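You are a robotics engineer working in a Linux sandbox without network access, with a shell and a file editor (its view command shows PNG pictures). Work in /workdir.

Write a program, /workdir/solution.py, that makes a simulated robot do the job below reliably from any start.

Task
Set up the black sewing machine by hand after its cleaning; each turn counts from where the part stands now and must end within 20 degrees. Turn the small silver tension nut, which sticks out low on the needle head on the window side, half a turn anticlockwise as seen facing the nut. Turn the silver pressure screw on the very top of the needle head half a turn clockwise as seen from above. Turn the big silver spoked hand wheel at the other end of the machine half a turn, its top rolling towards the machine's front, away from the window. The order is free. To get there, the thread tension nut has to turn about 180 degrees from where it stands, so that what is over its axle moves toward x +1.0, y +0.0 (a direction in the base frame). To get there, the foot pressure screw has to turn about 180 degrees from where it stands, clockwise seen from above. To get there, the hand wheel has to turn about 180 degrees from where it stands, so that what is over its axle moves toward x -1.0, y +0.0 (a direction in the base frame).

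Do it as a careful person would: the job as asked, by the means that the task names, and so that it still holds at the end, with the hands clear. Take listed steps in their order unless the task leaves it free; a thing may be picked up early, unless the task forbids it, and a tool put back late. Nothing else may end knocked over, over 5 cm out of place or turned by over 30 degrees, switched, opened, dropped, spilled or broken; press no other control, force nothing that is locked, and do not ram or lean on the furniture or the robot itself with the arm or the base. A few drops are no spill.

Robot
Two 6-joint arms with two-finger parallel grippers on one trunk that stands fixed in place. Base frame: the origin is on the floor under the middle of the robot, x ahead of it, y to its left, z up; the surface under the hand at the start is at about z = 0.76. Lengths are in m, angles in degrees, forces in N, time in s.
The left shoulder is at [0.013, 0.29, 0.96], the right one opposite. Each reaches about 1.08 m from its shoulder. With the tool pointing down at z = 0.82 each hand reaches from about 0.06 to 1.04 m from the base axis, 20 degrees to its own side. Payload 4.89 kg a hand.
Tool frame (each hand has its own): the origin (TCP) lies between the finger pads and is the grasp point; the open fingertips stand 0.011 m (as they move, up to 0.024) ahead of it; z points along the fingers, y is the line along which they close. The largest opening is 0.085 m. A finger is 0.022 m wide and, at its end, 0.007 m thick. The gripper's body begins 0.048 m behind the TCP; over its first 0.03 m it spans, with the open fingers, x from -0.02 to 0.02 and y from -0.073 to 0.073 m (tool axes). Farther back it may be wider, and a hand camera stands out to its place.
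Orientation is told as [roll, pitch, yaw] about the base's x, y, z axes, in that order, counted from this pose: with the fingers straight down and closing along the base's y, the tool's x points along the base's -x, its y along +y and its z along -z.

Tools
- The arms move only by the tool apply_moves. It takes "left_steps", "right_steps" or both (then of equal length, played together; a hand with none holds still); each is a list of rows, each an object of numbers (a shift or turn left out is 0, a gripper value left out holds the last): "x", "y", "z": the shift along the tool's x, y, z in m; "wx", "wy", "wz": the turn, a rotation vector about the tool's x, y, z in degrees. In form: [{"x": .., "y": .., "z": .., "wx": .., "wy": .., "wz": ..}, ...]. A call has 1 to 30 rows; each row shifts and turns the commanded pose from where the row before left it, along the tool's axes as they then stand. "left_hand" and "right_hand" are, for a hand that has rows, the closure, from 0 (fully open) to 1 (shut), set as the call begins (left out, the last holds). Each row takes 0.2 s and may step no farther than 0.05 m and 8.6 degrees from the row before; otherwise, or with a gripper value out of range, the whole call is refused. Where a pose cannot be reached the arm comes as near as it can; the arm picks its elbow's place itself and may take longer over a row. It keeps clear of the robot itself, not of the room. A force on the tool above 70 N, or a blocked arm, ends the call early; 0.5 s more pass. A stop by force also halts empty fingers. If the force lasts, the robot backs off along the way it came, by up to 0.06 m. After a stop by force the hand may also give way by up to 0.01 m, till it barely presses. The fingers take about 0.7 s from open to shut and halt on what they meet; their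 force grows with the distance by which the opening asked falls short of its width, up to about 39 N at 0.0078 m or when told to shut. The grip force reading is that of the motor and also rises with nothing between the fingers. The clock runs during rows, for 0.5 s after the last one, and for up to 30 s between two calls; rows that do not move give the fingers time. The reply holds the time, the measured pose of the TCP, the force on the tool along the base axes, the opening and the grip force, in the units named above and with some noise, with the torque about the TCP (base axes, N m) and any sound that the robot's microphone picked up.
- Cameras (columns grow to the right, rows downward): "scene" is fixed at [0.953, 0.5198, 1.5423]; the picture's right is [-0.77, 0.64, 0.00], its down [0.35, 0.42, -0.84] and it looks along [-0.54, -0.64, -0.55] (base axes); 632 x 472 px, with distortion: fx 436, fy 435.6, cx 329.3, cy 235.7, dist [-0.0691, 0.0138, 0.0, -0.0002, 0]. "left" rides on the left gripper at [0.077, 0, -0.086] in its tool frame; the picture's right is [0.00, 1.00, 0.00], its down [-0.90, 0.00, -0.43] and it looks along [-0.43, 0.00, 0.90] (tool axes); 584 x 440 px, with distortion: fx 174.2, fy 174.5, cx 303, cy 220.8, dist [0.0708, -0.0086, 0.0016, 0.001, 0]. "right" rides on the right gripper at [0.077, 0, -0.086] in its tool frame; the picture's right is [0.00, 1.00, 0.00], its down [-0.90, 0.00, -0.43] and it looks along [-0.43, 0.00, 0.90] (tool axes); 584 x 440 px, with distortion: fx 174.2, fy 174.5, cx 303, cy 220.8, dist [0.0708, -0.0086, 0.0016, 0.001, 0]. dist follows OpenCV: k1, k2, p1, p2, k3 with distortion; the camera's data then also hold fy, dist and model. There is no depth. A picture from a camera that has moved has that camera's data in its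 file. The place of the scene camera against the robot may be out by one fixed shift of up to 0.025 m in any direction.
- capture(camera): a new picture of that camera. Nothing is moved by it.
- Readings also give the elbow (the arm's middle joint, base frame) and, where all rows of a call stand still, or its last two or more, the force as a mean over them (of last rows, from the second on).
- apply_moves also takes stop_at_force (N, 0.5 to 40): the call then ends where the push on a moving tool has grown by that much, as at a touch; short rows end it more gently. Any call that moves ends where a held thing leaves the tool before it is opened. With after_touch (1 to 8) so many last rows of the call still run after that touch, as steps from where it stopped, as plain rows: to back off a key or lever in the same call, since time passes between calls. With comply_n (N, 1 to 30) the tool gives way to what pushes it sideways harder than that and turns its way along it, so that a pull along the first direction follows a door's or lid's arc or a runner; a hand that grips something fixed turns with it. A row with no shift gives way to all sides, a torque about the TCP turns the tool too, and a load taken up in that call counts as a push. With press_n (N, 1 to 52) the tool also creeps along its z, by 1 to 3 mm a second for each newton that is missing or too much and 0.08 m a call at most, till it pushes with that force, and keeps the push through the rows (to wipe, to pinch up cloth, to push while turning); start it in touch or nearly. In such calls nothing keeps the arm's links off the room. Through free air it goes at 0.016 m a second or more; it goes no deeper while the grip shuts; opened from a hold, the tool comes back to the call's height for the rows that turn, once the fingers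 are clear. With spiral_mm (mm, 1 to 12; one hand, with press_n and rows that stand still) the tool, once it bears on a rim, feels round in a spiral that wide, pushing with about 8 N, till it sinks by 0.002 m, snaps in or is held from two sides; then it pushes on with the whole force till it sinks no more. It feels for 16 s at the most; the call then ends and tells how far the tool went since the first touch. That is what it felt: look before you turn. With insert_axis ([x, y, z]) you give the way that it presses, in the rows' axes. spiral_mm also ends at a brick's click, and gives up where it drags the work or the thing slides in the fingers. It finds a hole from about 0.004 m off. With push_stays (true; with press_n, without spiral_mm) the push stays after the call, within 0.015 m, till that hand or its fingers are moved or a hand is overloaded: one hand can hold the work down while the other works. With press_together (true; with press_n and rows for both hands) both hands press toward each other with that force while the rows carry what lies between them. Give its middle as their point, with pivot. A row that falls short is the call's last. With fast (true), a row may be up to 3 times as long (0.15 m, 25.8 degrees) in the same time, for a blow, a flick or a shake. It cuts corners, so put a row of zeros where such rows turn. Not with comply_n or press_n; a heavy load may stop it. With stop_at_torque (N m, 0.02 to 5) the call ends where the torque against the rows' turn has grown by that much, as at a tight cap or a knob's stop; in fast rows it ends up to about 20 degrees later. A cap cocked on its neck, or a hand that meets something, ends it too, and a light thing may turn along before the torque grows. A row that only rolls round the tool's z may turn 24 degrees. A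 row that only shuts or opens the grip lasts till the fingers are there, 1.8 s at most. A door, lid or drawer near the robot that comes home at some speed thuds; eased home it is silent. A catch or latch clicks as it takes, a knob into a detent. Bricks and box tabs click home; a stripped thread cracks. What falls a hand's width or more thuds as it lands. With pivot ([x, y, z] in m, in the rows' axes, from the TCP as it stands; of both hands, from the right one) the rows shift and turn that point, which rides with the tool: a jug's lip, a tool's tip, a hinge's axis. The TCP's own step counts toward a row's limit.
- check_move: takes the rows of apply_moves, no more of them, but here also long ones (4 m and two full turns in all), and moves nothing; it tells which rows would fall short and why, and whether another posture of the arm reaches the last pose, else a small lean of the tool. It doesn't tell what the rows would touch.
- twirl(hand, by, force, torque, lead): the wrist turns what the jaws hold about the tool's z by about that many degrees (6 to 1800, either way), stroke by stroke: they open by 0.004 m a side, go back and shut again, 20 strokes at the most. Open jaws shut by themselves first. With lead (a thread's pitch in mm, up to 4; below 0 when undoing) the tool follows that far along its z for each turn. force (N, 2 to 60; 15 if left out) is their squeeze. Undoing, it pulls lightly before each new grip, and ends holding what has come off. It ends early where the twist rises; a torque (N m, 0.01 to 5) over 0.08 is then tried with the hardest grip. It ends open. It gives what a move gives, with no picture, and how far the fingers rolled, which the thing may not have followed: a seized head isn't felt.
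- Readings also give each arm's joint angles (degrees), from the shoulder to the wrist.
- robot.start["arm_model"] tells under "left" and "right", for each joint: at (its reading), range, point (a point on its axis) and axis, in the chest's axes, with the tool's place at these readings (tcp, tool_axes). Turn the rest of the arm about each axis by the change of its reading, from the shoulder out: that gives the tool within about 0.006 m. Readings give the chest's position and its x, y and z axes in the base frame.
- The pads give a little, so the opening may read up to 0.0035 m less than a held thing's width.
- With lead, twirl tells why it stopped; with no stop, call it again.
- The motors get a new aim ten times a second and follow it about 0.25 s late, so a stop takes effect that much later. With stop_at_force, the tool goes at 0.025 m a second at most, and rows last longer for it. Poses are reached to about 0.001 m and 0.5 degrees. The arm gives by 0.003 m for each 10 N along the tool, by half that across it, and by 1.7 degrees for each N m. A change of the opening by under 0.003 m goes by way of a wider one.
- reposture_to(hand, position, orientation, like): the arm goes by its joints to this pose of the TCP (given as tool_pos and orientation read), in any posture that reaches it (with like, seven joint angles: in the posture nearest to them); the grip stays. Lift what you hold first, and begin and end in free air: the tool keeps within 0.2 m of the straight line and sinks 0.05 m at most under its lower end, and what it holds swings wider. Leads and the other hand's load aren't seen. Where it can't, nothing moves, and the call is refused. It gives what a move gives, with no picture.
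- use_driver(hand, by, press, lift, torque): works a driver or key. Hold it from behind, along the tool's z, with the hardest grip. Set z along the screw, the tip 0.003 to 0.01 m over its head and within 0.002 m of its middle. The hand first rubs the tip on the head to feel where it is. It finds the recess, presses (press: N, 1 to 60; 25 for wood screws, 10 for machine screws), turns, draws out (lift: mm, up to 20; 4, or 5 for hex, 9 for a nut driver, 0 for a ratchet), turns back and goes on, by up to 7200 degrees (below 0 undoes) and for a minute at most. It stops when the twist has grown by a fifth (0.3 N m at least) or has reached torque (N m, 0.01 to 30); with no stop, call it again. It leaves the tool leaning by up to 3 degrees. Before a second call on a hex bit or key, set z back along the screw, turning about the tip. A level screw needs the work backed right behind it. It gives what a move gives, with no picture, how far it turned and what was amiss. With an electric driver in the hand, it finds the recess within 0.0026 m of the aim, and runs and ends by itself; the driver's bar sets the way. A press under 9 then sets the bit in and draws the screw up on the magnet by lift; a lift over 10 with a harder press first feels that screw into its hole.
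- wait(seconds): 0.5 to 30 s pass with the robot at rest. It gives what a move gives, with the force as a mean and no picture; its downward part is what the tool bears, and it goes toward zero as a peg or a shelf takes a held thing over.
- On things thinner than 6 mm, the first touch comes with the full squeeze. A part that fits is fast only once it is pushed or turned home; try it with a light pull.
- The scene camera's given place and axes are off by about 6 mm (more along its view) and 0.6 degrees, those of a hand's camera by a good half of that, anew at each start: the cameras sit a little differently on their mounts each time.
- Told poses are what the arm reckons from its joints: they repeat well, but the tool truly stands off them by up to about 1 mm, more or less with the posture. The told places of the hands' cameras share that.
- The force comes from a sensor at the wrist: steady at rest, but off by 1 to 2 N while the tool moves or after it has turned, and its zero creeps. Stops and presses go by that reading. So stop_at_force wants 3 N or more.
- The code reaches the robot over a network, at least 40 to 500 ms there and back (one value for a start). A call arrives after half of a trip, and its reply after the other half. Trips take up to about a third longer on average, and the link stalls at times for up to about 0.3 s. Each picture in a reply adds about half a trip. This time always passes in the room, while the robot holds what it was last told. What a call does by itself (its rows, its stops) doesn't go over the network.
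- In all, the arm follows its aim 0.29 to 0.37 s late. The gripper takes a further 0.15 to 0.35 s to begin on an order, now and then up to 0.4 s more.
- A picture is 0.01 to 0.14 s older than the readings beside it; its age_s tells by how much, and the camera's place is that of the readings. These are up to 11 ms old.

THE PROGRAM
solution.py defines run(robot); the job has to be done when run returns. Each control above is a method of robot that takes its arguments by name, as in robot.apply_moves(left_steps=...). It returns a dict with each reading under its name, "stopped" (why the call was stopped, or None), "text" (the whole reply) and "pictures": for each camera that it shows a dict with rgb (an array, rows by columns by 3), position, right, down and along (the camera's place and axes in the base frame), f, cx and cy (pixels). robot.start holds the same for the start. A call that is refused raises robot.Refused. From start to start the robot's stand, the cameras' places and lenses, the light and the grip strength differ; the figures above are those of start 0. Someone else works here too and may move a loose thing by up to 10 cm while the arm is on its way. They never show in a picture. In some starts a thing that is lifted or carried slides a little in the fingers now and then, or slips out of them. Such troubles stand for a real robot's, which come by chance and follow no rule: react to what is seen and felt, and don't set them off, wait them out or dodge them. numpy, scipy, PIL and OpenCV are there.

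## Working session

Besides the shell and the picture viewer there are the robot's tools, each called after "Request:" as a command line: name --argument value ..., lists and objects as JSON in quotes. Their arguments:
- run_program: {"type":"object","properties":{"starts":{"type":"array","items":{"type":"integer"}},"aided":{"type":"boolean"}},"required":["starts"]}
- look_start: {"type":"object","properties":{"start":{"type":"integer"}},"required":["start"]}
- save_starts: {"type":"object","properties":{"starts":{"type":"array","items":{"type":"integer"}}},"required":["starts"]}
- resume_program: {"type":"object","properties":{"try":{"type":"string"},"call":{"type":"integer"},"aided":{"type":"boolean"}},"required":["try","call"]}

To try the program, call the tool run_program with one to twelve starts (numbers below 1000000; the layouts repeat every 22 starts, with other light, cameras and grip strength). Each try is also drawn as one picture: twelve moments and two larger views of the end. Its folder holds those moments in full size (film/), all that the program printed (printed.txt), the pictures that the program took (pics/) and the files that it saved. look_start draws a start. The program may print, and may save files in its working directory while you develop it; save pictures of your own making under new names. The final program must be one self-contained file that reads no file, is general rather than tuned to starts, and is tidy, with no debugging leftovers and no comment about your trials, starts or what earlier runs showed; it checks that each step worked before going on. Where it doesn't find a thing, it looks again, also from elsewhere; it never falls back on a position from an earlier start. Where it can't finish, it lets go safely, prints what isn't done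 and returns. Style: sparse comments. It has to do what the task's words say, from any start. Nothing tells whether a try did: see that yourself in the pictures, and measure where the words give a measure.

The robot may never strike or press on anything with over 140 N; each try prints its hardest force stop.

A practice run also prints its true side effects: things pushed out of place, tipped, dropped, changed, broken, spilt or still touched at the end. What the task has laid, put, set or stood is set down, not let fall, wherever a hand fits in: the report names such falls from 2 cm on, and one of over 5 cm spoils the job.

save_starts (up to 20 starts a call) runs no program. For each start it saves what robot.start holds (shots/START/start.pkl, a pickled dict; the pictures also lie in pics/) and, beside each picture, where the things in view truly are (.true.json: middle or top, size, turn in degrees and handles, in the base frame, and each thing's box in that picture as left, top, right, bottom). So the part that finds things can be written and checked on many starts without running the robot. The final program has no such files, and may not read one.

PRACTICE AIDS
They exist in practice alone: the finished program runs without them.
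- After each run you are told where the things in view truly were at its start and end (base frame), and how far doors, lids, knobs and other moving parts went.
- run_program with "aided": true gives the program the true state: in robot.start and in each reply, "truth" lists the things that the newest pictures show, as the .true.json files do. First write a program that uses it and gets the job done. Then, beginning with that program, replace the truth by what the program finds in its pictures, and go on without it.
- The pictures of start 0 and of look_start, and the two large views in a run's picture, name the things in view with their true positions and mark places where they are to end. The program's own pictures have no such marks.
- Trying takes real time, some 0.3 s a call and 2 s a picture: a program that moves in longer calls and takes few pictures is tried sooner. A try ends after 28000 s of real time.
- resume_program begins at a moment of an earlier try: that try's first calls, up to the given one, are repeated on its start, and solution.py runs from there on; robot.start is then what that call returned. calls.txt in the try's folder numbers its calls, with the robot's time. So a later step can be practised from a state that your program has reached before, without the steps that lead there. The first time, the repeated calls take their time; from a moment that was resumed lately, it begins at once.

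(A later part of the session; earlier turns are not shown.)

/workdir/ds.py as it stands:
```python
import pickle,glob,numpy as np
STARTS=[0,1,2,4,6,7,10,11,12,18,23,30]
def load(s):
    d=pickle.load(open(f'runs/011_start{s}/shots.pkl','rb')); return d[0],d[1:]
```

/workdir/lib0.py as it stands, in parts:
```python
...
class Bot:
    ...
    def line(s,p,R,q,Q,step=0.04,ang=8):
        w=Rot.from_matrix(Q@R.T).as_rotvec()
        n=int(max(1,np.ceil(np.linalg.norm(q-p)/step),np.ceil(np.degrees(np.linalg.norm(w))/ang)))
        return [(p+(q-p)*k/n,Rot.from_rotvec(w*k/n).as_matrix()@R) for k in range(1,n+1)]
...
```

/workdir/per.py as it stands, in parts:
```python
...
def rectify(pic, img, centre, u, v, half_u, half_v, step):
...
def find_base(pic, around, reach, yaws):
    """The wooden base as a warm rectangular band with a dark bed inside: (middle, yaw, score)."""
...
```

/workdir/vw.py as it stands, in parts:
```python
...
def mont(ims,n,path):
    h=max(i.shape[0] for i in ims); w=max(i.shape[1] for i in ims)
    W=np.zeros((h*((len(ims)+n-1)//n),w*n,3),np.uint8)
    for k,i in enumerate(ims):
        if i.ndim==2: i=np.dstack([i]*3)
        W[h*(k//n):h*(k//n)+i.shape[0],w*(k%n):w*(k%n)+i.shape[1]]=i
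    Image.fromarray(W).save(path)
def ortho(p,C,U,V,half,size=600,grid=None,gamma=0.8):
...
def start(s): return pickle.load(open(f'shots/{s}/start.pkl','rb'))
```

```bash
cd /workdir && cat > t2.py <<'E'
from per import *; import vw,json,time,glob
np.set_printoptions(precision=2,suppress=True,linewidth=200)
for s in range(40):
    st=vw.start(s)
    tr=[t for f in glob.glob(f'shots/{s}/**/*.true.json',recursive=True) for t in (lambda j: j if isinstance(j,list) else j.get('things',[]))(json.load(open(f))) if t['name']=='foot pressure screw']
    S=np.array(tr[0]['centre']); C=np.array([S[0]-0.009,S[1]-0.137,0.82])
    out=[]
    for c in('right','left','scene'):
        p=st['pictures'][c]
        c,y,sc,sd=find_base(p,(0.7,0),0.45,range(-21,22,3)); out.append('%5.0f %5.0f %5.1f %.2f'%(*((c-C)[:2]*1e3),y,sc))
        fp=max(find_base(p,C[:2]+d,0.25,range(-21,22,7))[2] for d in ([0,0.55],[0,-0.55],[0.4,0],[-0.4,0]))
        out.append('(%.2f)|'%fp)
    print(s,' '.join(out))
E
python t2.py
```

```text
0   -13    -4   0.0 0.43 (0.17)|    -4    -2  -3.0 0.36 (0.16)|    -3   -24   0.0 0.49 (0.20)|
1   -25     1   0.0 0.33 (0.15)|   -14    -6  -3.0 0.40 (0.16)|   -20     1   0.0 0.49 (0.19)|
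2   -20    -4   0.0 0.35 (0.17)|   -17    -1  -3.0 0.34 (0.17)|    22   -11   0.0 0.60 (0.19)|
3   -10     1   0.0 0.35 (0.14)|   -25    -6   0.0 0.35 (0.18)|    17     6   0.0 0.68 (0.19)|
4    -5     4   0.0 0.39 (0.15)|   -27     8   0.0 0.34 (0.14)|    15   -17   0.0 0.51 (0.20)|
5   -20    -6   0.0 0.37 (0.15)|   -20     1   0.0 0.38 (0.15)|    10    -1   0.0 0.39 (0.09)|
6    -3     4   0.0 0.31 (0.14)|   -23    -6   0.0 0.34 (0.15)|    15   -16   0.0 0.55 (0.25)|
7   -22    -2   0.0 0.31 (0.14)|   -32    -2   0.0 0.33 (0.13)|     5    21   0.0 0.51 (0.22)|
8   -20     4   0.0 0.35 (0.13)|   -27     4   0.0 0.38 (0.15)|     0     1   0.0 0.63 (0.22)|
9   -25    -9   0.0 0.40 (0.13)|    -0    -4   0.0 0.44 (0.17)|   -13    -9   0.0 0.62 (0.11)|
10   -22    -4   0.0 0.31 (0.16)|   -17    -6  -3.0 0.33 (0.14)|     0   -17   0.0 0.36 (0.22)|
11   -17    -1   0.0 0.39 (0.16)|   -20     1   0.0 0.35 (0.17)|    14     7   3.0 0.40 (0.17)|
12   -10     4   0.0 0.32 (0.14)|   -12    -1  -3.0 0.37 (0.13)|     7    -4   0.0 0.43 (0.22)|
13   -25    -2   0.0 0.28 (0.15)|   -27    -4   0.0 0.35 (0.14)|    10     8   0.0 0.47 (0.16)|
14   -22    -6   0.0 0.32 (0.16)|   -25    -4   0.0 0.32 (0.17)|   -17     6   0.0 0.33 (0.21)|
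15   -23    -4   0.0 0.28 (0.13)|     7    -4   0.0 0.33 (0.12)|   -15   -20   3.0 0.40 (0.12)|
16   -27    -2   0.0 0.40 (0.18)|   -22    -7   0.0 0.37 (0.17)|    -7    -2   0.0 0.67 (0.18)|
17   -22    -4   0.0 0.37 (0.16)|   -30     1   0.0 0.38 (0.15)|     5    -4   0.0 0.45 (0.22)|
18   -22    -2   0.0 0.35 (0.17)|   -19    -6  -3.0 0.40 (0.16)|     0   -21   0.0 0.64 (0.23)|
19   -22    -1   0.0 0.35 (0.15)|    -9    -1  -3.0 0.39 (0.15)|   -22   -21   0.0 0.69 (0.21)|
20   -22    -1   0.0 0.29 (0.16)|   -27    -1   0.0 0.34 (0.14)|    -8    -2   3.0 0.31 (0.14)|
21   -22     1   0.0 0.30 (0.15)|   -22    -6   0.0 0.28 (0.16)|    12    -4   0.0 0.48 (0.20)|
22   -13    -4   0.0 0.32 (0.16)|   -24    -5  -3.0 0.32 (0.11)|     2     1   0.0 0.52 (0.21)|
23   -27    -7   0.0 0.30 (0.14)|   -27    -4   0.0 0.31 (0.13)|     1     8  -3.0 0.36 (0.13)|
24   -27     4   0.0 0.33 (0.13)|    -7   -12  -3.0 0.31 (0.13)|     0    21   0.0 0.60 (0.12)|
25   -20    -1   0.0 0.33 (0.15)|   -15    -1   0.0 0.35 (0.13)|     5    -6   0.0 0.29 (0.15)|
26   -20     4   0.0 0.38 (0.18)|   -19    -1  -3.0 0.43 (0.15)|    15    13   0.0 0.47 (0.09)|
27   -22     4   0.0 0.30 (0.16)|   -27    -4   0.0 0.34 (0.15)|   -23   -21  -3.0 0.30 (0.12)|
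28   -15    -1   0.0 0.36 (0.16)|   -18     1   0.0 0.40 (0.16)|     7    -1   0.0 0.53 (0.26)|
29   -20    -4   0.0 0.37 (0.14)|   -20     8   0.0 0.36 (0.15)|    20    -9   0.0 0.38 (0.08)|
30   -25    -1   0.0 0.43 (0.15)|   -25    11   0.0 0.32 (0.13)|     7    -4   0.0 0.78 (0.18)|
31   -24    -0  -3.0 0.31 (0.16)|   -10    -1   0.0 0.39 (0.16)|     2   -26   0.0 0.35 (0.09)|
32   -25     1   0.0 0.27 (0.15)|   -17    -2   0.0 0.31 (0.15)|     4    13  -3.0 0.32 (0.16)|
33   -20     1   0.0 0.30 (0.18)|   -17    -6   0.0 0.38 (0.14)|   -28   -25  -3.0 0.30 (0.13)|
34   -25    -4   0.0 0.39 (0.13)|   -16     2  -3.0 0.42 (0.14)|    -0    -6   0.0 0.63 (0.13)|
35   -25    -4   0.0 0.32 (0.16)|   -27    -2   0.0 0.33 (0.16)|    -3   -34   0.0 0.41 (0.22)|
36   -17    -1   0.0 0.35 (0.17)|   -22    -9   0.0 0.33 (0.16)|   -12    16   3.0 0.38 (0.18)|
37   -28    -4   0.0 0.35 (0.13)|   -19     2  -3.0 0.35 (0.13)|   -20   -26  -3.0 0.34 (0.13)|
38   -27    -2   0.0 0.37 (0.16)|   -14     1  -3.0 0.37 (0.14)|    -5     4   0.0 0.80 (0.20)|
39   -30    -4   0.0 0.33 (0.15)|   -20    -4   0.0 0.35 (0.16)|     0     1   0.0 0.51 (0.22)|
```

```bash
cd /workdir && python -c "
from ds import *; from vw import *
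ims=[]
for s in STARTS:
    T,P=load(s)
    for p in P[1:5]:
        ims.append(ortho(p,T['W'],[1,0,0],[0,0,-1],0.085,270,gamma=0.8))
mont(ims,8,'/tmp/a.png')
"
```

```text
(no output)
```

View /tmp/a.png

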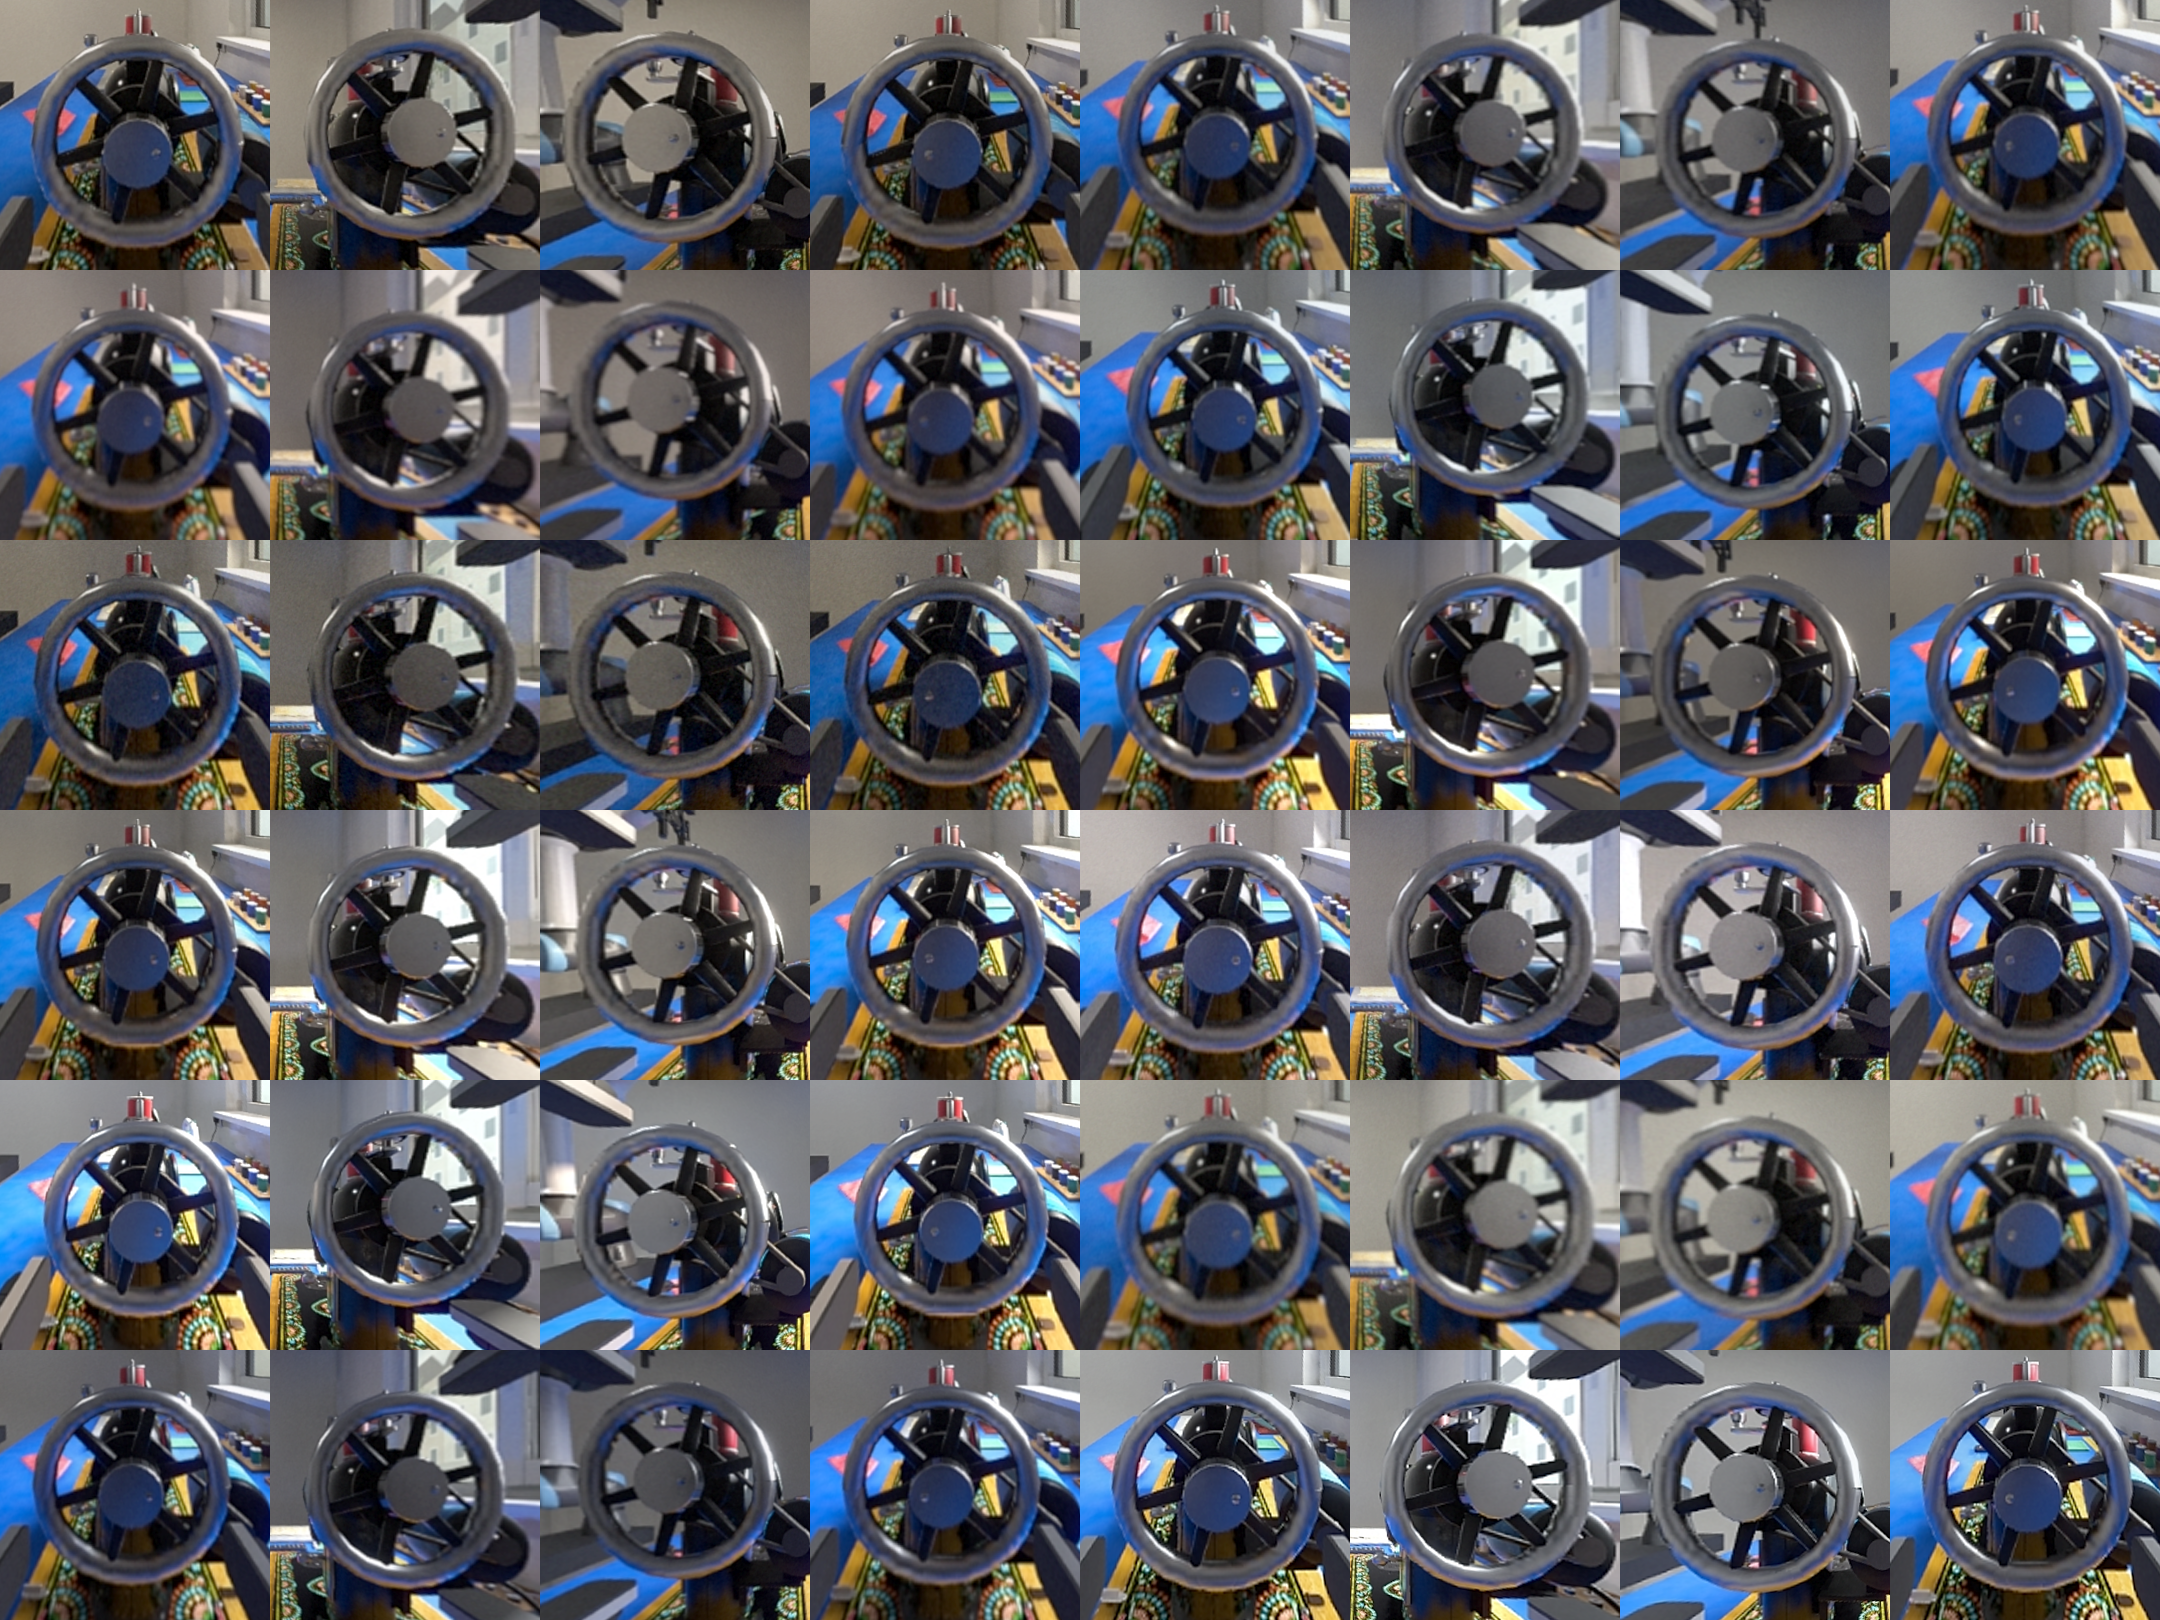

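```bash
cd /workdir && cat >> per.py <<'E'

def tone(pic):
    return np.sqrt(pic["rgb"].astype(np.float32) / 255)

def ring_kernel(radii, step, order):
    n = int(max(radii) / step) + 4
    a, b = np.meshgrid(*[np.arange(-n, n + 1)] * 2)
    band = sum(np.exp(-0.5 * (np.hypot(a, b) - r / step) ** 2) / r for r in radii)
    return (band / band.sum() * np.exp(1j * order * np.arctan2(b, a))).astype(np.complex64)

def circles(pic, centre, u, v, radii, reach, step):
    """How well the edges round each place of a plane run along circles of these radii."""
    k = ring_kernel(radii, step, 2)
    half = (round(reach / step) + len(k) // 2) * step
    flat = cv2.GaussianBlur(rectify(pic, tone(pic), centre, u, v, half, half, step)[0], (0, 0), 0.8)
    gv, gu = np.gradient(flat, axis=(0, 1))
    norm = (gu * gu + gv * gv).mean(2) + 0.015 ** 2
    return (cv2.matchTemplate((gu * gu - gv * gv).mean(2) / norm, k.real.copy(), cv2.TM_CCORR)
            + cv2.matchTemplate((2 * gu * gv).mean(2) / norm, k.imag.copy(), cv2.TM_CCORR))

def peak(score, step):
    j, i = np.unravel_index(score.argmax(), score.shape)
    def fine(line, k):
        if not 0 < k < len(line) - 1:
            return k
        a, b, c = line[k - 1:k + 2]
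        return k + 0.5 * (a - c) / min(a - 2 * b + c, -1e-9)
    return (fine(score[j], i) - score.shape[1] // 2) * step, (fine(score[:, i], j) - score.shape[0] // 2) * step, float(score[j, i])
E
cat > t3.py <<'E'
from ds import *; from per import *; import time
np.set_printoptions(precision=2,suppress=True,linewidth=200)
D=[load(s) for s in STARTS]
for r in (0.048,0.049,0.05,0.051,0.052,0.061,0.062,0.063,0.064,0.065,0.066):
    print(r,np.mean([[peak(circles(p,T['W'],X,Z,[r],0.01,0.001),0.001)[2] for p in P[1:4]] for T,P in D],0))
for d in (0.012,0.016,0.02):
  for r in (0.016,0.017,0.018,0.019):
    print(d,r,np.mean([[np.array(peak(circles(p,T['W']-Y*d,X,Z,[r],0.01,0.001),0.001))*[1e3,1e3,1] for p in P[1:4]] for T,P in D],0).ravel())
print(np.mean([[np.array(peak(circles(p,T['W'],X,Z,[0.05,0.0635],0.01,0.001),0.001))*[1e3,1e3,1] for p in P[1:4]] for T,P in D],0).ravel())
E
python t3.py
```

```text
0.048 [0.44 0.46 0.46]
0.049 [0.52 0.52 0.52]
0.05 [0.56 0.56 0.59]
0.051 [0.6  0.58 0.62]
0.052 [0.63 0.59 0.64]
0.061 [0.66 0.67 0.62]
0.062 [0.65 0.65 0.6 ]
0.063 [0.6  0.6  0.56]
0.064 [0.53 0.54 0.51]
0.065 [0.45 0.5  0.46]
0.066 [0.4  0.43 0.41]
0.012 0.016 [ 2.58  0.54  0.39 -3.73 -0.31  0.36  5.24 -0.79  0.38]
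0.012 0.017 [ 1.35 -2.47  0.49 -0.75  0.89  0.41  3.93 -0.78  0.42]
0.012 0.018 [ 0.8  -2.91  0.59  1.06  0.84  0.51  0.8  -1.1   0.48]
0.012 0.019 [ 0.77 -1.94  0.63  1.02  0.64  0.56 -0.68 -1.04  0.54]
0.016 0.016 [ 1.91  2.12  0.43 -5.3   0.15  0.37  6.73 -0.69  0.4 ]
0.016 0.017 [ 1.1  -0.85  0.54 -2.11  0.76  0.46  4.83 -0.94  0.45]
0.016 0.018 [ 0.67 -0.22  0.61 -1.07  0.67  0.55  1.6  -1.16  0.51]
0.016 0.019 [ 0.97  0.99  0.63 -1.72  0.53  0.54  1.75 -0.85  0.56]
0.02 0.016 [ 1.61  2.23  0.49 -5.19  0.82  0.42  8.1  -0.78  0.42]
0.02 0.017 [ 0.72  1.75  0.59 -3.54  0.72  0.51  5.48 -1.04  0.48]
0.02 0.018 [ 0.79  2.8   0.63 -3.76  0.57  0.56  3.97 -0.96  0.55]
0.02 0.019 [ 1.17  3.68  0.62 -4.37  0.25  0.49  4.26 -0.61  0.53]
[ 1.58 -1.7   0.54  0.34  0.08  0.55  0.4  -0.43  0.56]
```

```bash
cd /workdir && cat > t3.py <<'E'
from ds import *; from per import *; import time
np.set_printoptions(precision=1,suppress=True,linewidth=200)
D=[load(s) for s in STARTS]
rng=np.random.default_rng(0)
def wheel(pics,guess,RIM):
    best=None
    for d in np.arange(-0.02,0.0201,0.002):
        c=guess+Y*d; found=[]
        for p in pics:
            a,b,s=peak(0.7*circles(p,c,X,Z,RIM,0.025,0.001)+0.3*circles(p,c-Y*0.015,X,Z,[0.0185],0.025,0.001),0.001)
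            found.append([*(c+a*X+b*Z),s])
        found=np.array(found)
        if best is None or found[:,3].sum()>best[:,3].sum(): best=found
    return best
for RIM in ([0.0515,0.062],[0.051,0.0625]):
  E=[]
  for s,(T,P) in zip(STARTS,D):
    t=time.time()
    f=wheel(P[1:4],T['W']+rng.uniform(-0.012,0.012,3),RIM)
    e=(f[:,:3]-T['W'])*1e3
    print(s,e[1:].mean(0),'|',e[:,[0,2]].ravel(),f[:,3]*100,round(time.time()-t,1)); E.append(e[1:].mean(0))
  print(np.mean(E,0),np.std(E,0))
E
python t3.py
```

```text
0 [-0.3 -7.5 -0.4] | [ 1.3  1.  -2.5  0.9  1.9 -1.7] [60.3 62.9 63.4] 0.9
1 [-1.4  3.5 -0.4] | [ 0.5 -1.1 -2.7  1.2  0.  -2.1] [59.7 57.8 60.6] 0.9
2 [ 0.9  3.5 -0.5] | [-3.3 -4.4  3.  -3.2 -1.3  2.2] [54.6 55.6 49.8] 0.9
4 [0.3 5.6 0.8] | [ 5.  -4.1  4.   5.5 -3.3 -4. ] [57.9 57.2 55. ] 0.9
6 [ 0.8 -1.2 -0.2] | [ 0.5 -2.5  2.6 -0.3 -1.  -0.1] [61.  55.8 55.9] 0.8
7 [ 0.4  0.7 -0.2] | [ 0.1 -1.5  1.2  0.4 -0.3 -0.9] [64.1 58.5 57.9] 0.8
10 [ 0.6  4.1 -0.3] | [ 0.2 -2.7  2.3 -0.1 -1.  -0.5] [60.  56.8 57.2] 0.8
11 [ 1.5 -3.9 -0. ] | [ 1.9  0.8 -0.8  0.4  3.7 -0.5] [61.3 59.9 61.5] 0.8
12 [-0.7  7.2  0.2] | [ 3.  -6.   3.9  4.1 -5.4 -3.8] [64.  59.1 57.7] 0.7
18 [ 1.  -1.5 -0.5] | [ 1.3 -3.4  2.1  0.3 -0.1 -1.4] [57.5 61.5 62.9] 0.7
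23 [0.  3.3 0.1] | [-2.4  0.8 -0.5 -2.8  0.6  2.9] [62.7 55.5 54.6] 0.7
30 [-0.  -5.4 -0.8] | [ 0.9  3.6 -4.1  0.1  4.1 -1.6] [65.6 62.  62.6] 0.7
[ 0.3  0.7 -0.2] [0.8 4.4 0.4]
0 [-0.2 -6.7 -0.3] | [ 1.3  0.1 -1.6  1.   1.1 -1.6] [61.6 62.8 63.4] 0.7
1 [-1.2  3.7 -0.5] | [ 0.6 -1.2 -2.5  1.2  0.1 -2.2] [59.6 58.  61. ] 0.7
2 [ 0.1  2.1 -0.3] | [-2.9 -3.8  2.6 -3.4 -2.4  2.9] [55.3 56.9 50.3] 0.8
4 [0.3 5.5 0.7] | [ 5.1 -4.1  3.8  5.3 -3.3 -4. ] [58.3 58.1 55.4] 0.8
6 [ 1.2 -2.  -0.1] | [ 0.4 -1.9  2.2 -0.2  0.3  0. ] [59.8 56.6 57. ] 0.8
7 [-0.  -1.  -0.2] | [ 0.4 -0.2 -0.   0.3  0.  -0.7] [62.9 58.1 58.8] 0.8
10 [ 0.6  1.6 -0.2] | [ 0.1 -1.2  0.6 -0.3  0.7 -0.1] [58.7 56.7 58.5] 0.7
11 [ 1.4 -4.5 -0.2] | [ 2.3  1.3 -0.8  0.2  3.6 -0.6] [62.4 59.3 61.2] 0.7
12 [-0.7  6.8  0.1] | [ 3.  -5.6  3.7  4.1 -5.2 -3.8] [63.4 59.1 58.7] 0.7
18 [ 0.9 -2.8 -0.7] | [ 1.5 -2.2  1.6  0.2  0.1 -1.5] [58.3 62.1 63.5] 0.7
23 [0.1 4.6 0.1] | [-2.4 -0.5  0.6 -2.7 -0.3  2.9] [62.9 55.  53.8] 0.8
30 [-0.1 -4.9 -0.8] | [ 1.   3.  -3.6  0.1  3.5 -1.6] [65.8 62.  62.9] 0.8
[ 0.2  0.2 -0.2] [0.7 4.3 0.4]
```

```bash
cd /workdir && cat >> per.py <<'E'

def polar(pic, centre, u, v, radii, step=0.0005):
    flat = rectify(pic, tone(pic), centre, u, v, radii[-1] + 0.002, radii[-1] + 0.002, step)[0].mean(2)
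    t = np.radians(np.arange(360))
    mid = len(flat) // 2
    return cv2.remap(flat, (mid + np.outer(radii, np.cos(t)) / step).astype(np.float32),
                     (mid + np.outer(radii, np.sin(t)) / step).astype(np.float32), cv2.INTER_LINEAR)
E
cat > t4.py <<'E'
from ds import *; from per import *; import time
from scipy.ndimage import gaussian_filter1d
np.set_printoptions(precision=1,suppress=True,linewidth=200)
D=[load(s) for s in STARTS]
rng=np.random.default_rng(0)
RIM=[0.0515,0.062]
def wheel(pics,guess):
    best=None
    for d in np.arange(-0.02,0.0201,0.002):
        c=guess+Y*d; found=[]
        for p in pics:
            a,b,s=peak(0.7*circles(p,c,X,Z,RIM,0.025,0.001)+0.3*circles(p,c-Y*0.015,X,Z,[0.0185],0.025,0.001),0.001)
            found.append([*(c+a*X+b*Z),s])
        found=np.array(found)
        if best is None or found[:,3].sum()>best[:,3].sum(): best=found
    return best
def settle(pics,pts,u,v):
    obs=np.array([complex(p@u,p@v) for p in pts])
    ph=np.array([complex(p['right']@u,p['right']@v) for p in pics]); ph/=abs(ph)
    A=np.column_stack([np.ones(len(obs)),ph]); s=np.linalg.lstsq(A,obs,rcond=None)[0]
    return s[0],abs(A@s-obs).max(),abs(s[1])
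E=[]
import vw
ims=[]
for s,(T,P) in zip(STARTS,D):
    f=wheel(P[1:4],T['W']+rng.uniform(-0.012,0.012,3))
    c,res,m=settle(P[1:4],f[:,:3],X,Z)
    e=np.array([c.real-T['W'][0],c.imag-T['W'][2]])*1e3; E.append(e)
    f2=wheel(P[4:5],T['W'])
    pol=[polar(p,q[:3],X,Z,np.arange(0.034,0.047,0.001)).mean(0) for p,q in zip(P[1:5],[*f,*f2])]
    def ang(l):
        z=(-l*np.exp(6j*np.radians(np.arange(360)))).mean(); return np.degrees(np.angle(z))/6%60,abs(z)*100
    def ang2(l):
        k=gaussian_filter1d(l.reshape(6,60).mean(0),3,mode='wrap'); return k.argmin()
    print(s,e,round(res*1e3,1),round(m*1e3,1),np.array([ang(l) for l in pol]).ravel(),np.array(ang(np.mean(pol[:3],0))),[int(ang2(l)) for l in pol])
    # knob screw
    o=[]
    for p,q in zip(P[1:5],[*f,*f2]):
        k=q[:3]-Y*0.015
        a,b,sc=peak(circles(p,k,X,Z,[0.0185],0.004,0.0005),0.0005); k=k+a*X+b*Z
        pl=polar(p,k,X,Z,np.arange(0.008,0.0141,0.0005))
        d=pl-gaussian_filter1d(pl,25,axis=1,mode='wrap')
        en=gaussian_filter1d((d*d).mean(0),10,mode='wrap'); o+=[en.argmax(),en.max()/np.median(en)]
    print('    knob',np.array(o))
print(np.mean(E,0),np.std(E,0))
E
python t4.py
```

```text
0 [-0.2 -0.6] 0.4 2.4 [15.9  3.6 12.4  6.1 10.8  3.8 15.9  3.5] [12.9  4.4] [15, 15, 15, 16]
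    knob [  4.   67.9 354.   45.7 359.  111.7 174.   67.7]
1 [-1.3 -0.9] 1.0 1.9 [14.1  4.2 12.6  6.  13.   3.  13.5  4.3] [13.1  4.4] [15, 15, 15, 14]
    knob [  5.   19.9   5.   65.7 355.   45.3 173.   44.9]
2 [ 0.5 -0.9] 1.1 4.0 [15.8  4.5 12.2  6.1 17.   3.9 14.7  4.5] [14.6  4.7] [15, 15, 15, 15]
    knob [359.   50.4 359.    6.3   2.   18.3 174.   19.2]
4 [0.3 0.5] 0.7 6.1 [13.8  4.  11.7  6.8 13.6  3.2 13.7  3.7] [12.7  4.6] [15, 15, 15, 15]
    knob [  2.   39.8   7.   12.2 355.   44.2 175.   45.2]
6 [ 0.8 -0.3] 0.3 1.9 [12.1  4.9 11.4  5.6  6.3  3.6 12.7  4.8] [10.4  4.5] [14, 15, 14, 15]
    knob [353.   14.1 356.    5.6   0.   14.4 188.   31.8]
7 [ 0.2 -0.4] 0.6 1.0 [12.4  5.6 12.7  6.2  8.3  3.  12.4  5.7] [11.7  4.8] [14, 15, 15, 14]
    knob [352.  134.4   3.   87.5 355.  112.1 190.  181. ]
10 [ 0.5 -0.5] 0.5 1.8 [13.5  5.  11.8  6.6 12.9  3.8 12.5  5.1] [12.6  5.1] [15, 15, 15, 14]
    knob [352.   74.7   4.   17.3 358.  130.8 184.   78.9]
11 [ 1.5 -0.4] 0.7 1.9 [14.5  5.4 12.7  6.4 14.   4.4 14.   5.1] [13.7  5.4] [15, 15, 15, 14]
    knob [353.   53.1   4.   81.5 353.   87.1 175.   46.1]
12 [-0.8 -0.2] 0.8 6.4 [13.2  5.  12.7  5.9  9.5  4.2 13.   4.9] [12.  5.] [15, 15, 15, 15]
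    knob [353.  232.7   0.  209.6 354.  205.1 182.  141.3]
18 [ 0.9 -1. ] 1.0 1.7 [14.4  3.8 12.6  5.7  9.3  3.2 14.7  3.9] [12.3  4.1] [15, 16, 15, 15]
    knob [  4.   27.4 356.   33.8 355.   70.5 184.   57.4]
23 [0.1 0.1] 0.2 2.8 [14.5  5.4 13.5  5.5 13.6  3.6 14.5  5.4] [13.9  4.8] [15, 15, 15, 16]
    knob [352.   70.8   7.   36.9  25.   60.4 188.  133.9]
30 [ 0.  -0.7] 0.2 4.3 [14.6  4.5 14.1  5.8 12.   5.2 12.2  4.3] [13.6  5.1] [15, 15, 15, 13]
    knob [352.  136.2   6.  380.8   2.  113.9 180.   87.9]
[ 0.2 -0.4] [0.7 0.4]
```

```bash
cd /workdir && python -c "
from ds import *; from vw import *
ims=[]
for s in STARTS:
    T,P=load(s)
    for p in P[6:12]:
        ims.append(ortho(p,T['S'],[1,0,0],[0,-1,0],0.03,180,gamma=0.7))
mont(ims,12,'/tmp/a.png')
"
```

```text
(no output)
```

View /tmp/a.png

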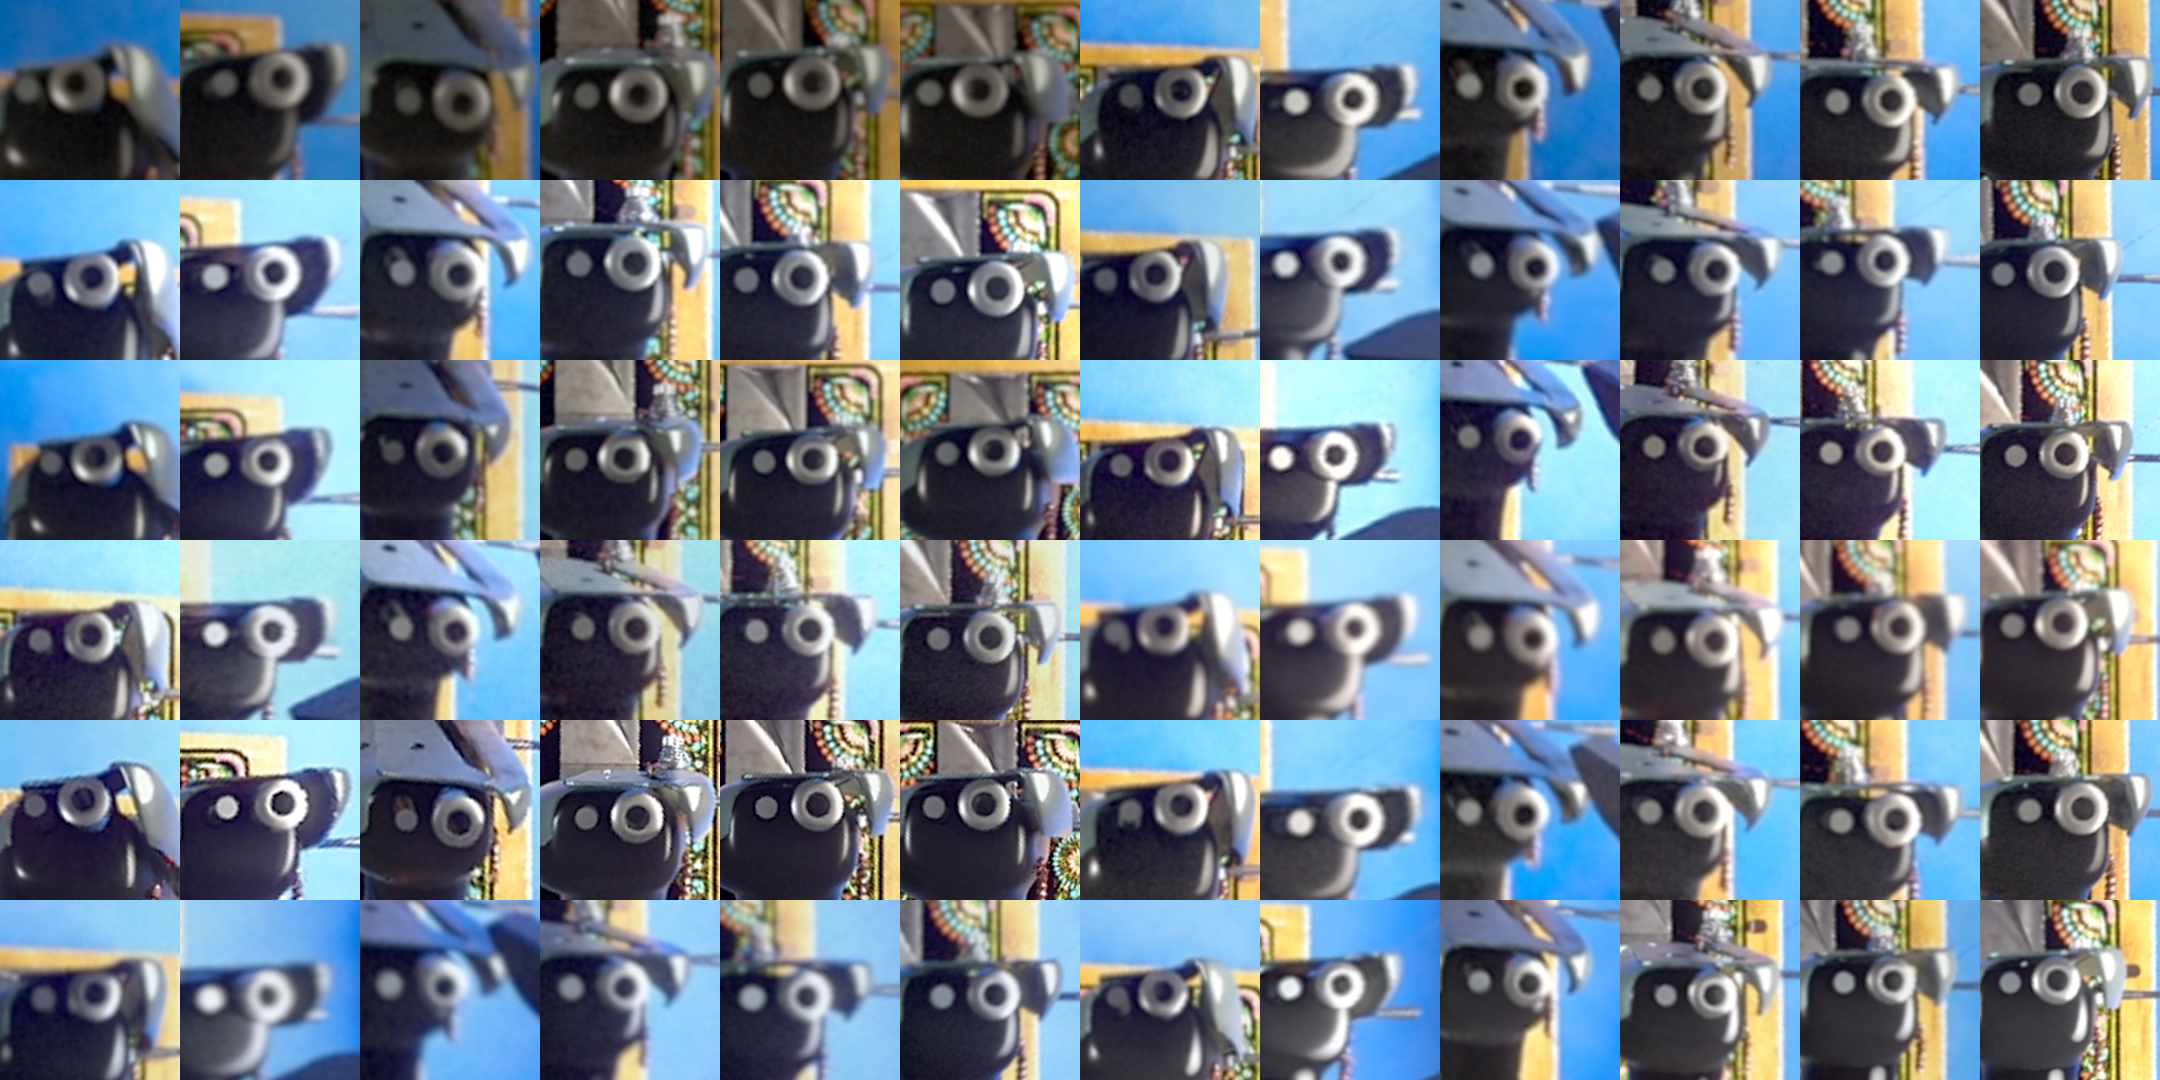

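```bash
cd /workdir && cat >> per.py <<'E'

def holes(pic, centre, u, v, radius, reach, step):
    """How well each place of a plane is a dark spot of this radius in a brighter surround."""
    k = ring_kernel([radius], step, 1)
    half = (round(reach / step) + len(k) // 2) * step
    flat = cv2.GaussianBlur(rectify(pic, tone(pic), centre, u, v, half, half, step)[0].mean(2), (0, 0), 0.8)
    gv, gu = np.gradient(flat)
    norm = np.sqrt(gu * gu + gv * gv + 0.015 ** 2)
    return (cv2.matchTemplate(gu / norm, k.real.copy(), cv2.TM_CCORR)
            + cv2.matchTemplate(gv / norm, k.imag.copy(), cv2.TM_CCORR))
def settle(pics,pts,u,v):
    obs=np.array([complex(p@u,p@v) for p in pts])
    ph=np.array([complex(p['right']@u,p['right']@v) for p in pics]); ph/=abs(ph)
    A=np.column_stack([np.ones(len(obs)),ph]); s=np.linalg.lstsq(A,obs,rcond=None)[0]
    return s[0],abs(A@s-obs).max(),abs(s[1])
E
cat > t5.py <<'E'
from ds import *; from per import *; import time
np.set_printoptions(precision=2,suppress=True,linewidth=200)
D=[load(s) for s in STARTS]
rng=np.random.default_rng(0)
st=0.0005
for wh in (1,0.5,0.0):
 for sl in (slice(6,9),slice(9,12)):
  E=[]
  for s,(T,P) in zip(STARTS,D):
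    g=T['S']+rng.uniform(-0.01,0.01,3)*[1,1,0]
    pts=[];sc=[];sec=[]
    for p in P[sl]:
        m=wh*holes(p,g,X,Y,0.0038,0.03,st)+(1-wh)*circles(p,g,X,Y,[0.0083],0.03,st)
        a,b,v=peak(m,st); pts.append(g+a*X+b*Y); sc.append(v)
        j,i=np.unravel_index(m.argmax(),m.shape); m[max(j-10,0):j+11,max(i-10,0):i+11]=-1; sec.append(m.max())
    c,res,m=settle(P[sl],pts,X,Y)
    e=np.array([c.real-T['S'][0],c.imag-T['S'][1]])*1e3; E.append(e)
    if wh==0.5: print(s,e,round(res*1e3,2),round(m*1e3,1),np.array(sc),np.array(sec))
  print(wh,sl,np.mean(E,0),np.std(E,0))
E
python t5.py
```

```text
1 slice(6, 9, None) [ 0.15 -0.44] [1.05 0.74]
1 slice(9, 12, None) [ 0.15 -0.47] [1.01 0.65]
0 [ 0.3  -1.21] 0.48 5.8 [0.75 0.76 0.72] [0.51 0.4  0.3 ]
1 [1.09 0.14] 0.49 2.9 [0.82 0.85 0.77] [0.37 0.42 0.35]
2 [ 2.23 -1.81] 0.26 1.1 [0.73 0.81 0.67] [0.47 0.35 0.33]
4 [-1.44 -0.17] 0.12 3.7 [0.83 0.86 0.77] [0.38 0.42 0.48]
6 [-0.12 -1.47] 0.49 2.5 [0.81 0.84 0.86] [0.37 0.42 0.43]
7 [-1.7   0.01] 0.4 4.0 [0.83 0.86 0.72] [0.32 0.37 0.37]
10 [ 1.11 -0.99] 0.33 1.1 [0.8  0.85 0.73] [0.38 0.34 0.32]
11 [-0.36 -0.92] 0.43 2.4 [0.78 0.84 0.75] [0.4  0.4  0.31]
12 [ 0.35 -0.29] 0.03 4.4 [0.78 0.82 0.81] [0.31 0.34 0.36]
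18 [1.09 0.09] 0.65 3.3 [0.82 0.87 0.8 ] [0.35 0.38 0.47]
23 [0.5  0.04] 0.56 2.1 [0.8  0.87 0.69] [0.38 0.43 0.43]
30 [-1.16  0.66] 0.06 2.1 [0.8  0.79 0.69] [0.36 0.39 0.32]
0.5 slice(6, 9, None) [ 0.16 -0.49] [1.13 0.73]
0 [-0.73 -0.83] 0.53 3.2 [0.77 0.76 0.8 ] [0.37 0.41 0.42]
1 [ 0.63 -0.02] 0.11 3.4 [0.8  0.76 0.83] [0.4  0.44 0.46]
2 [ 1.9 -1.9] 0.19 4.3 [0.74 0.77 0.77] [0.38 0.49 0.48]
4 [-1.65 -0.13] 0.2 3.5 [0.83 0.84 0.86] [0.38 0.49 0.51]
6 [-0.39 -1.48] 0.06 2.0 [0.83 0.81 0.84] [0.36 0.41 0.4 ]
7 [-1.65  0.05] 0.16 1.2 [0.73 0.74 0.78] [0.34 0.46 0.46]
10 [ 0.89 -0.68] 0.29 1.7 [0.76 0.73 0.82] [0.35 0.43 0.35]
11 [-0.54 -0.65] 0.44 3.6 [0.77 0.81 0.85] [0.44 0.48 0.4 ]
12 [ 0.12 -0.26] 0.16 3.1 [0.82 0.81 0.83] [0.28 0.48 0.46]
18 [0.97 0.2 ] 0.18 3.3 [0.76 0.8  0.85] [0.42 0.41 0.44]
23 [ 0.16 -0.1 ] 0.28 2.0 [0.77 0.81 0.81] [0.39 0.44 0.46]
30 [-1.55  0.76] 0.22 3.6 [0.7  0.72 0.75] [0.33 0.46 0.36]
0.5 slice(9, 12, None) [-0.15 -0.42] [1.09 0.71]
0.0 slice(6, 9, None) [ 0.01 -0.21] [1.   0.89]
0.0 slice(9, 12, None) [-0.77 -0.39] [1.02 0.89]
```

```bash
cd /workdir && python -c "
from ds import *; from vw import *
ims=[]
for s in STARTS:
    T,P=load(s)
    ims.append(ortho(P[12],T['N'],[1,0,0],[0,-1,0],0.025,270,gamma=0.7))
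    for p in P[13:16]:
        ims.append(ortho(p,T['N']+[0,0.003,0],[-1,0,0],[0,0,-1],0.025,270,gamma=0.7))
mont(ims,8,'/tmp/a.png')
"
```

```text
(no output)
```

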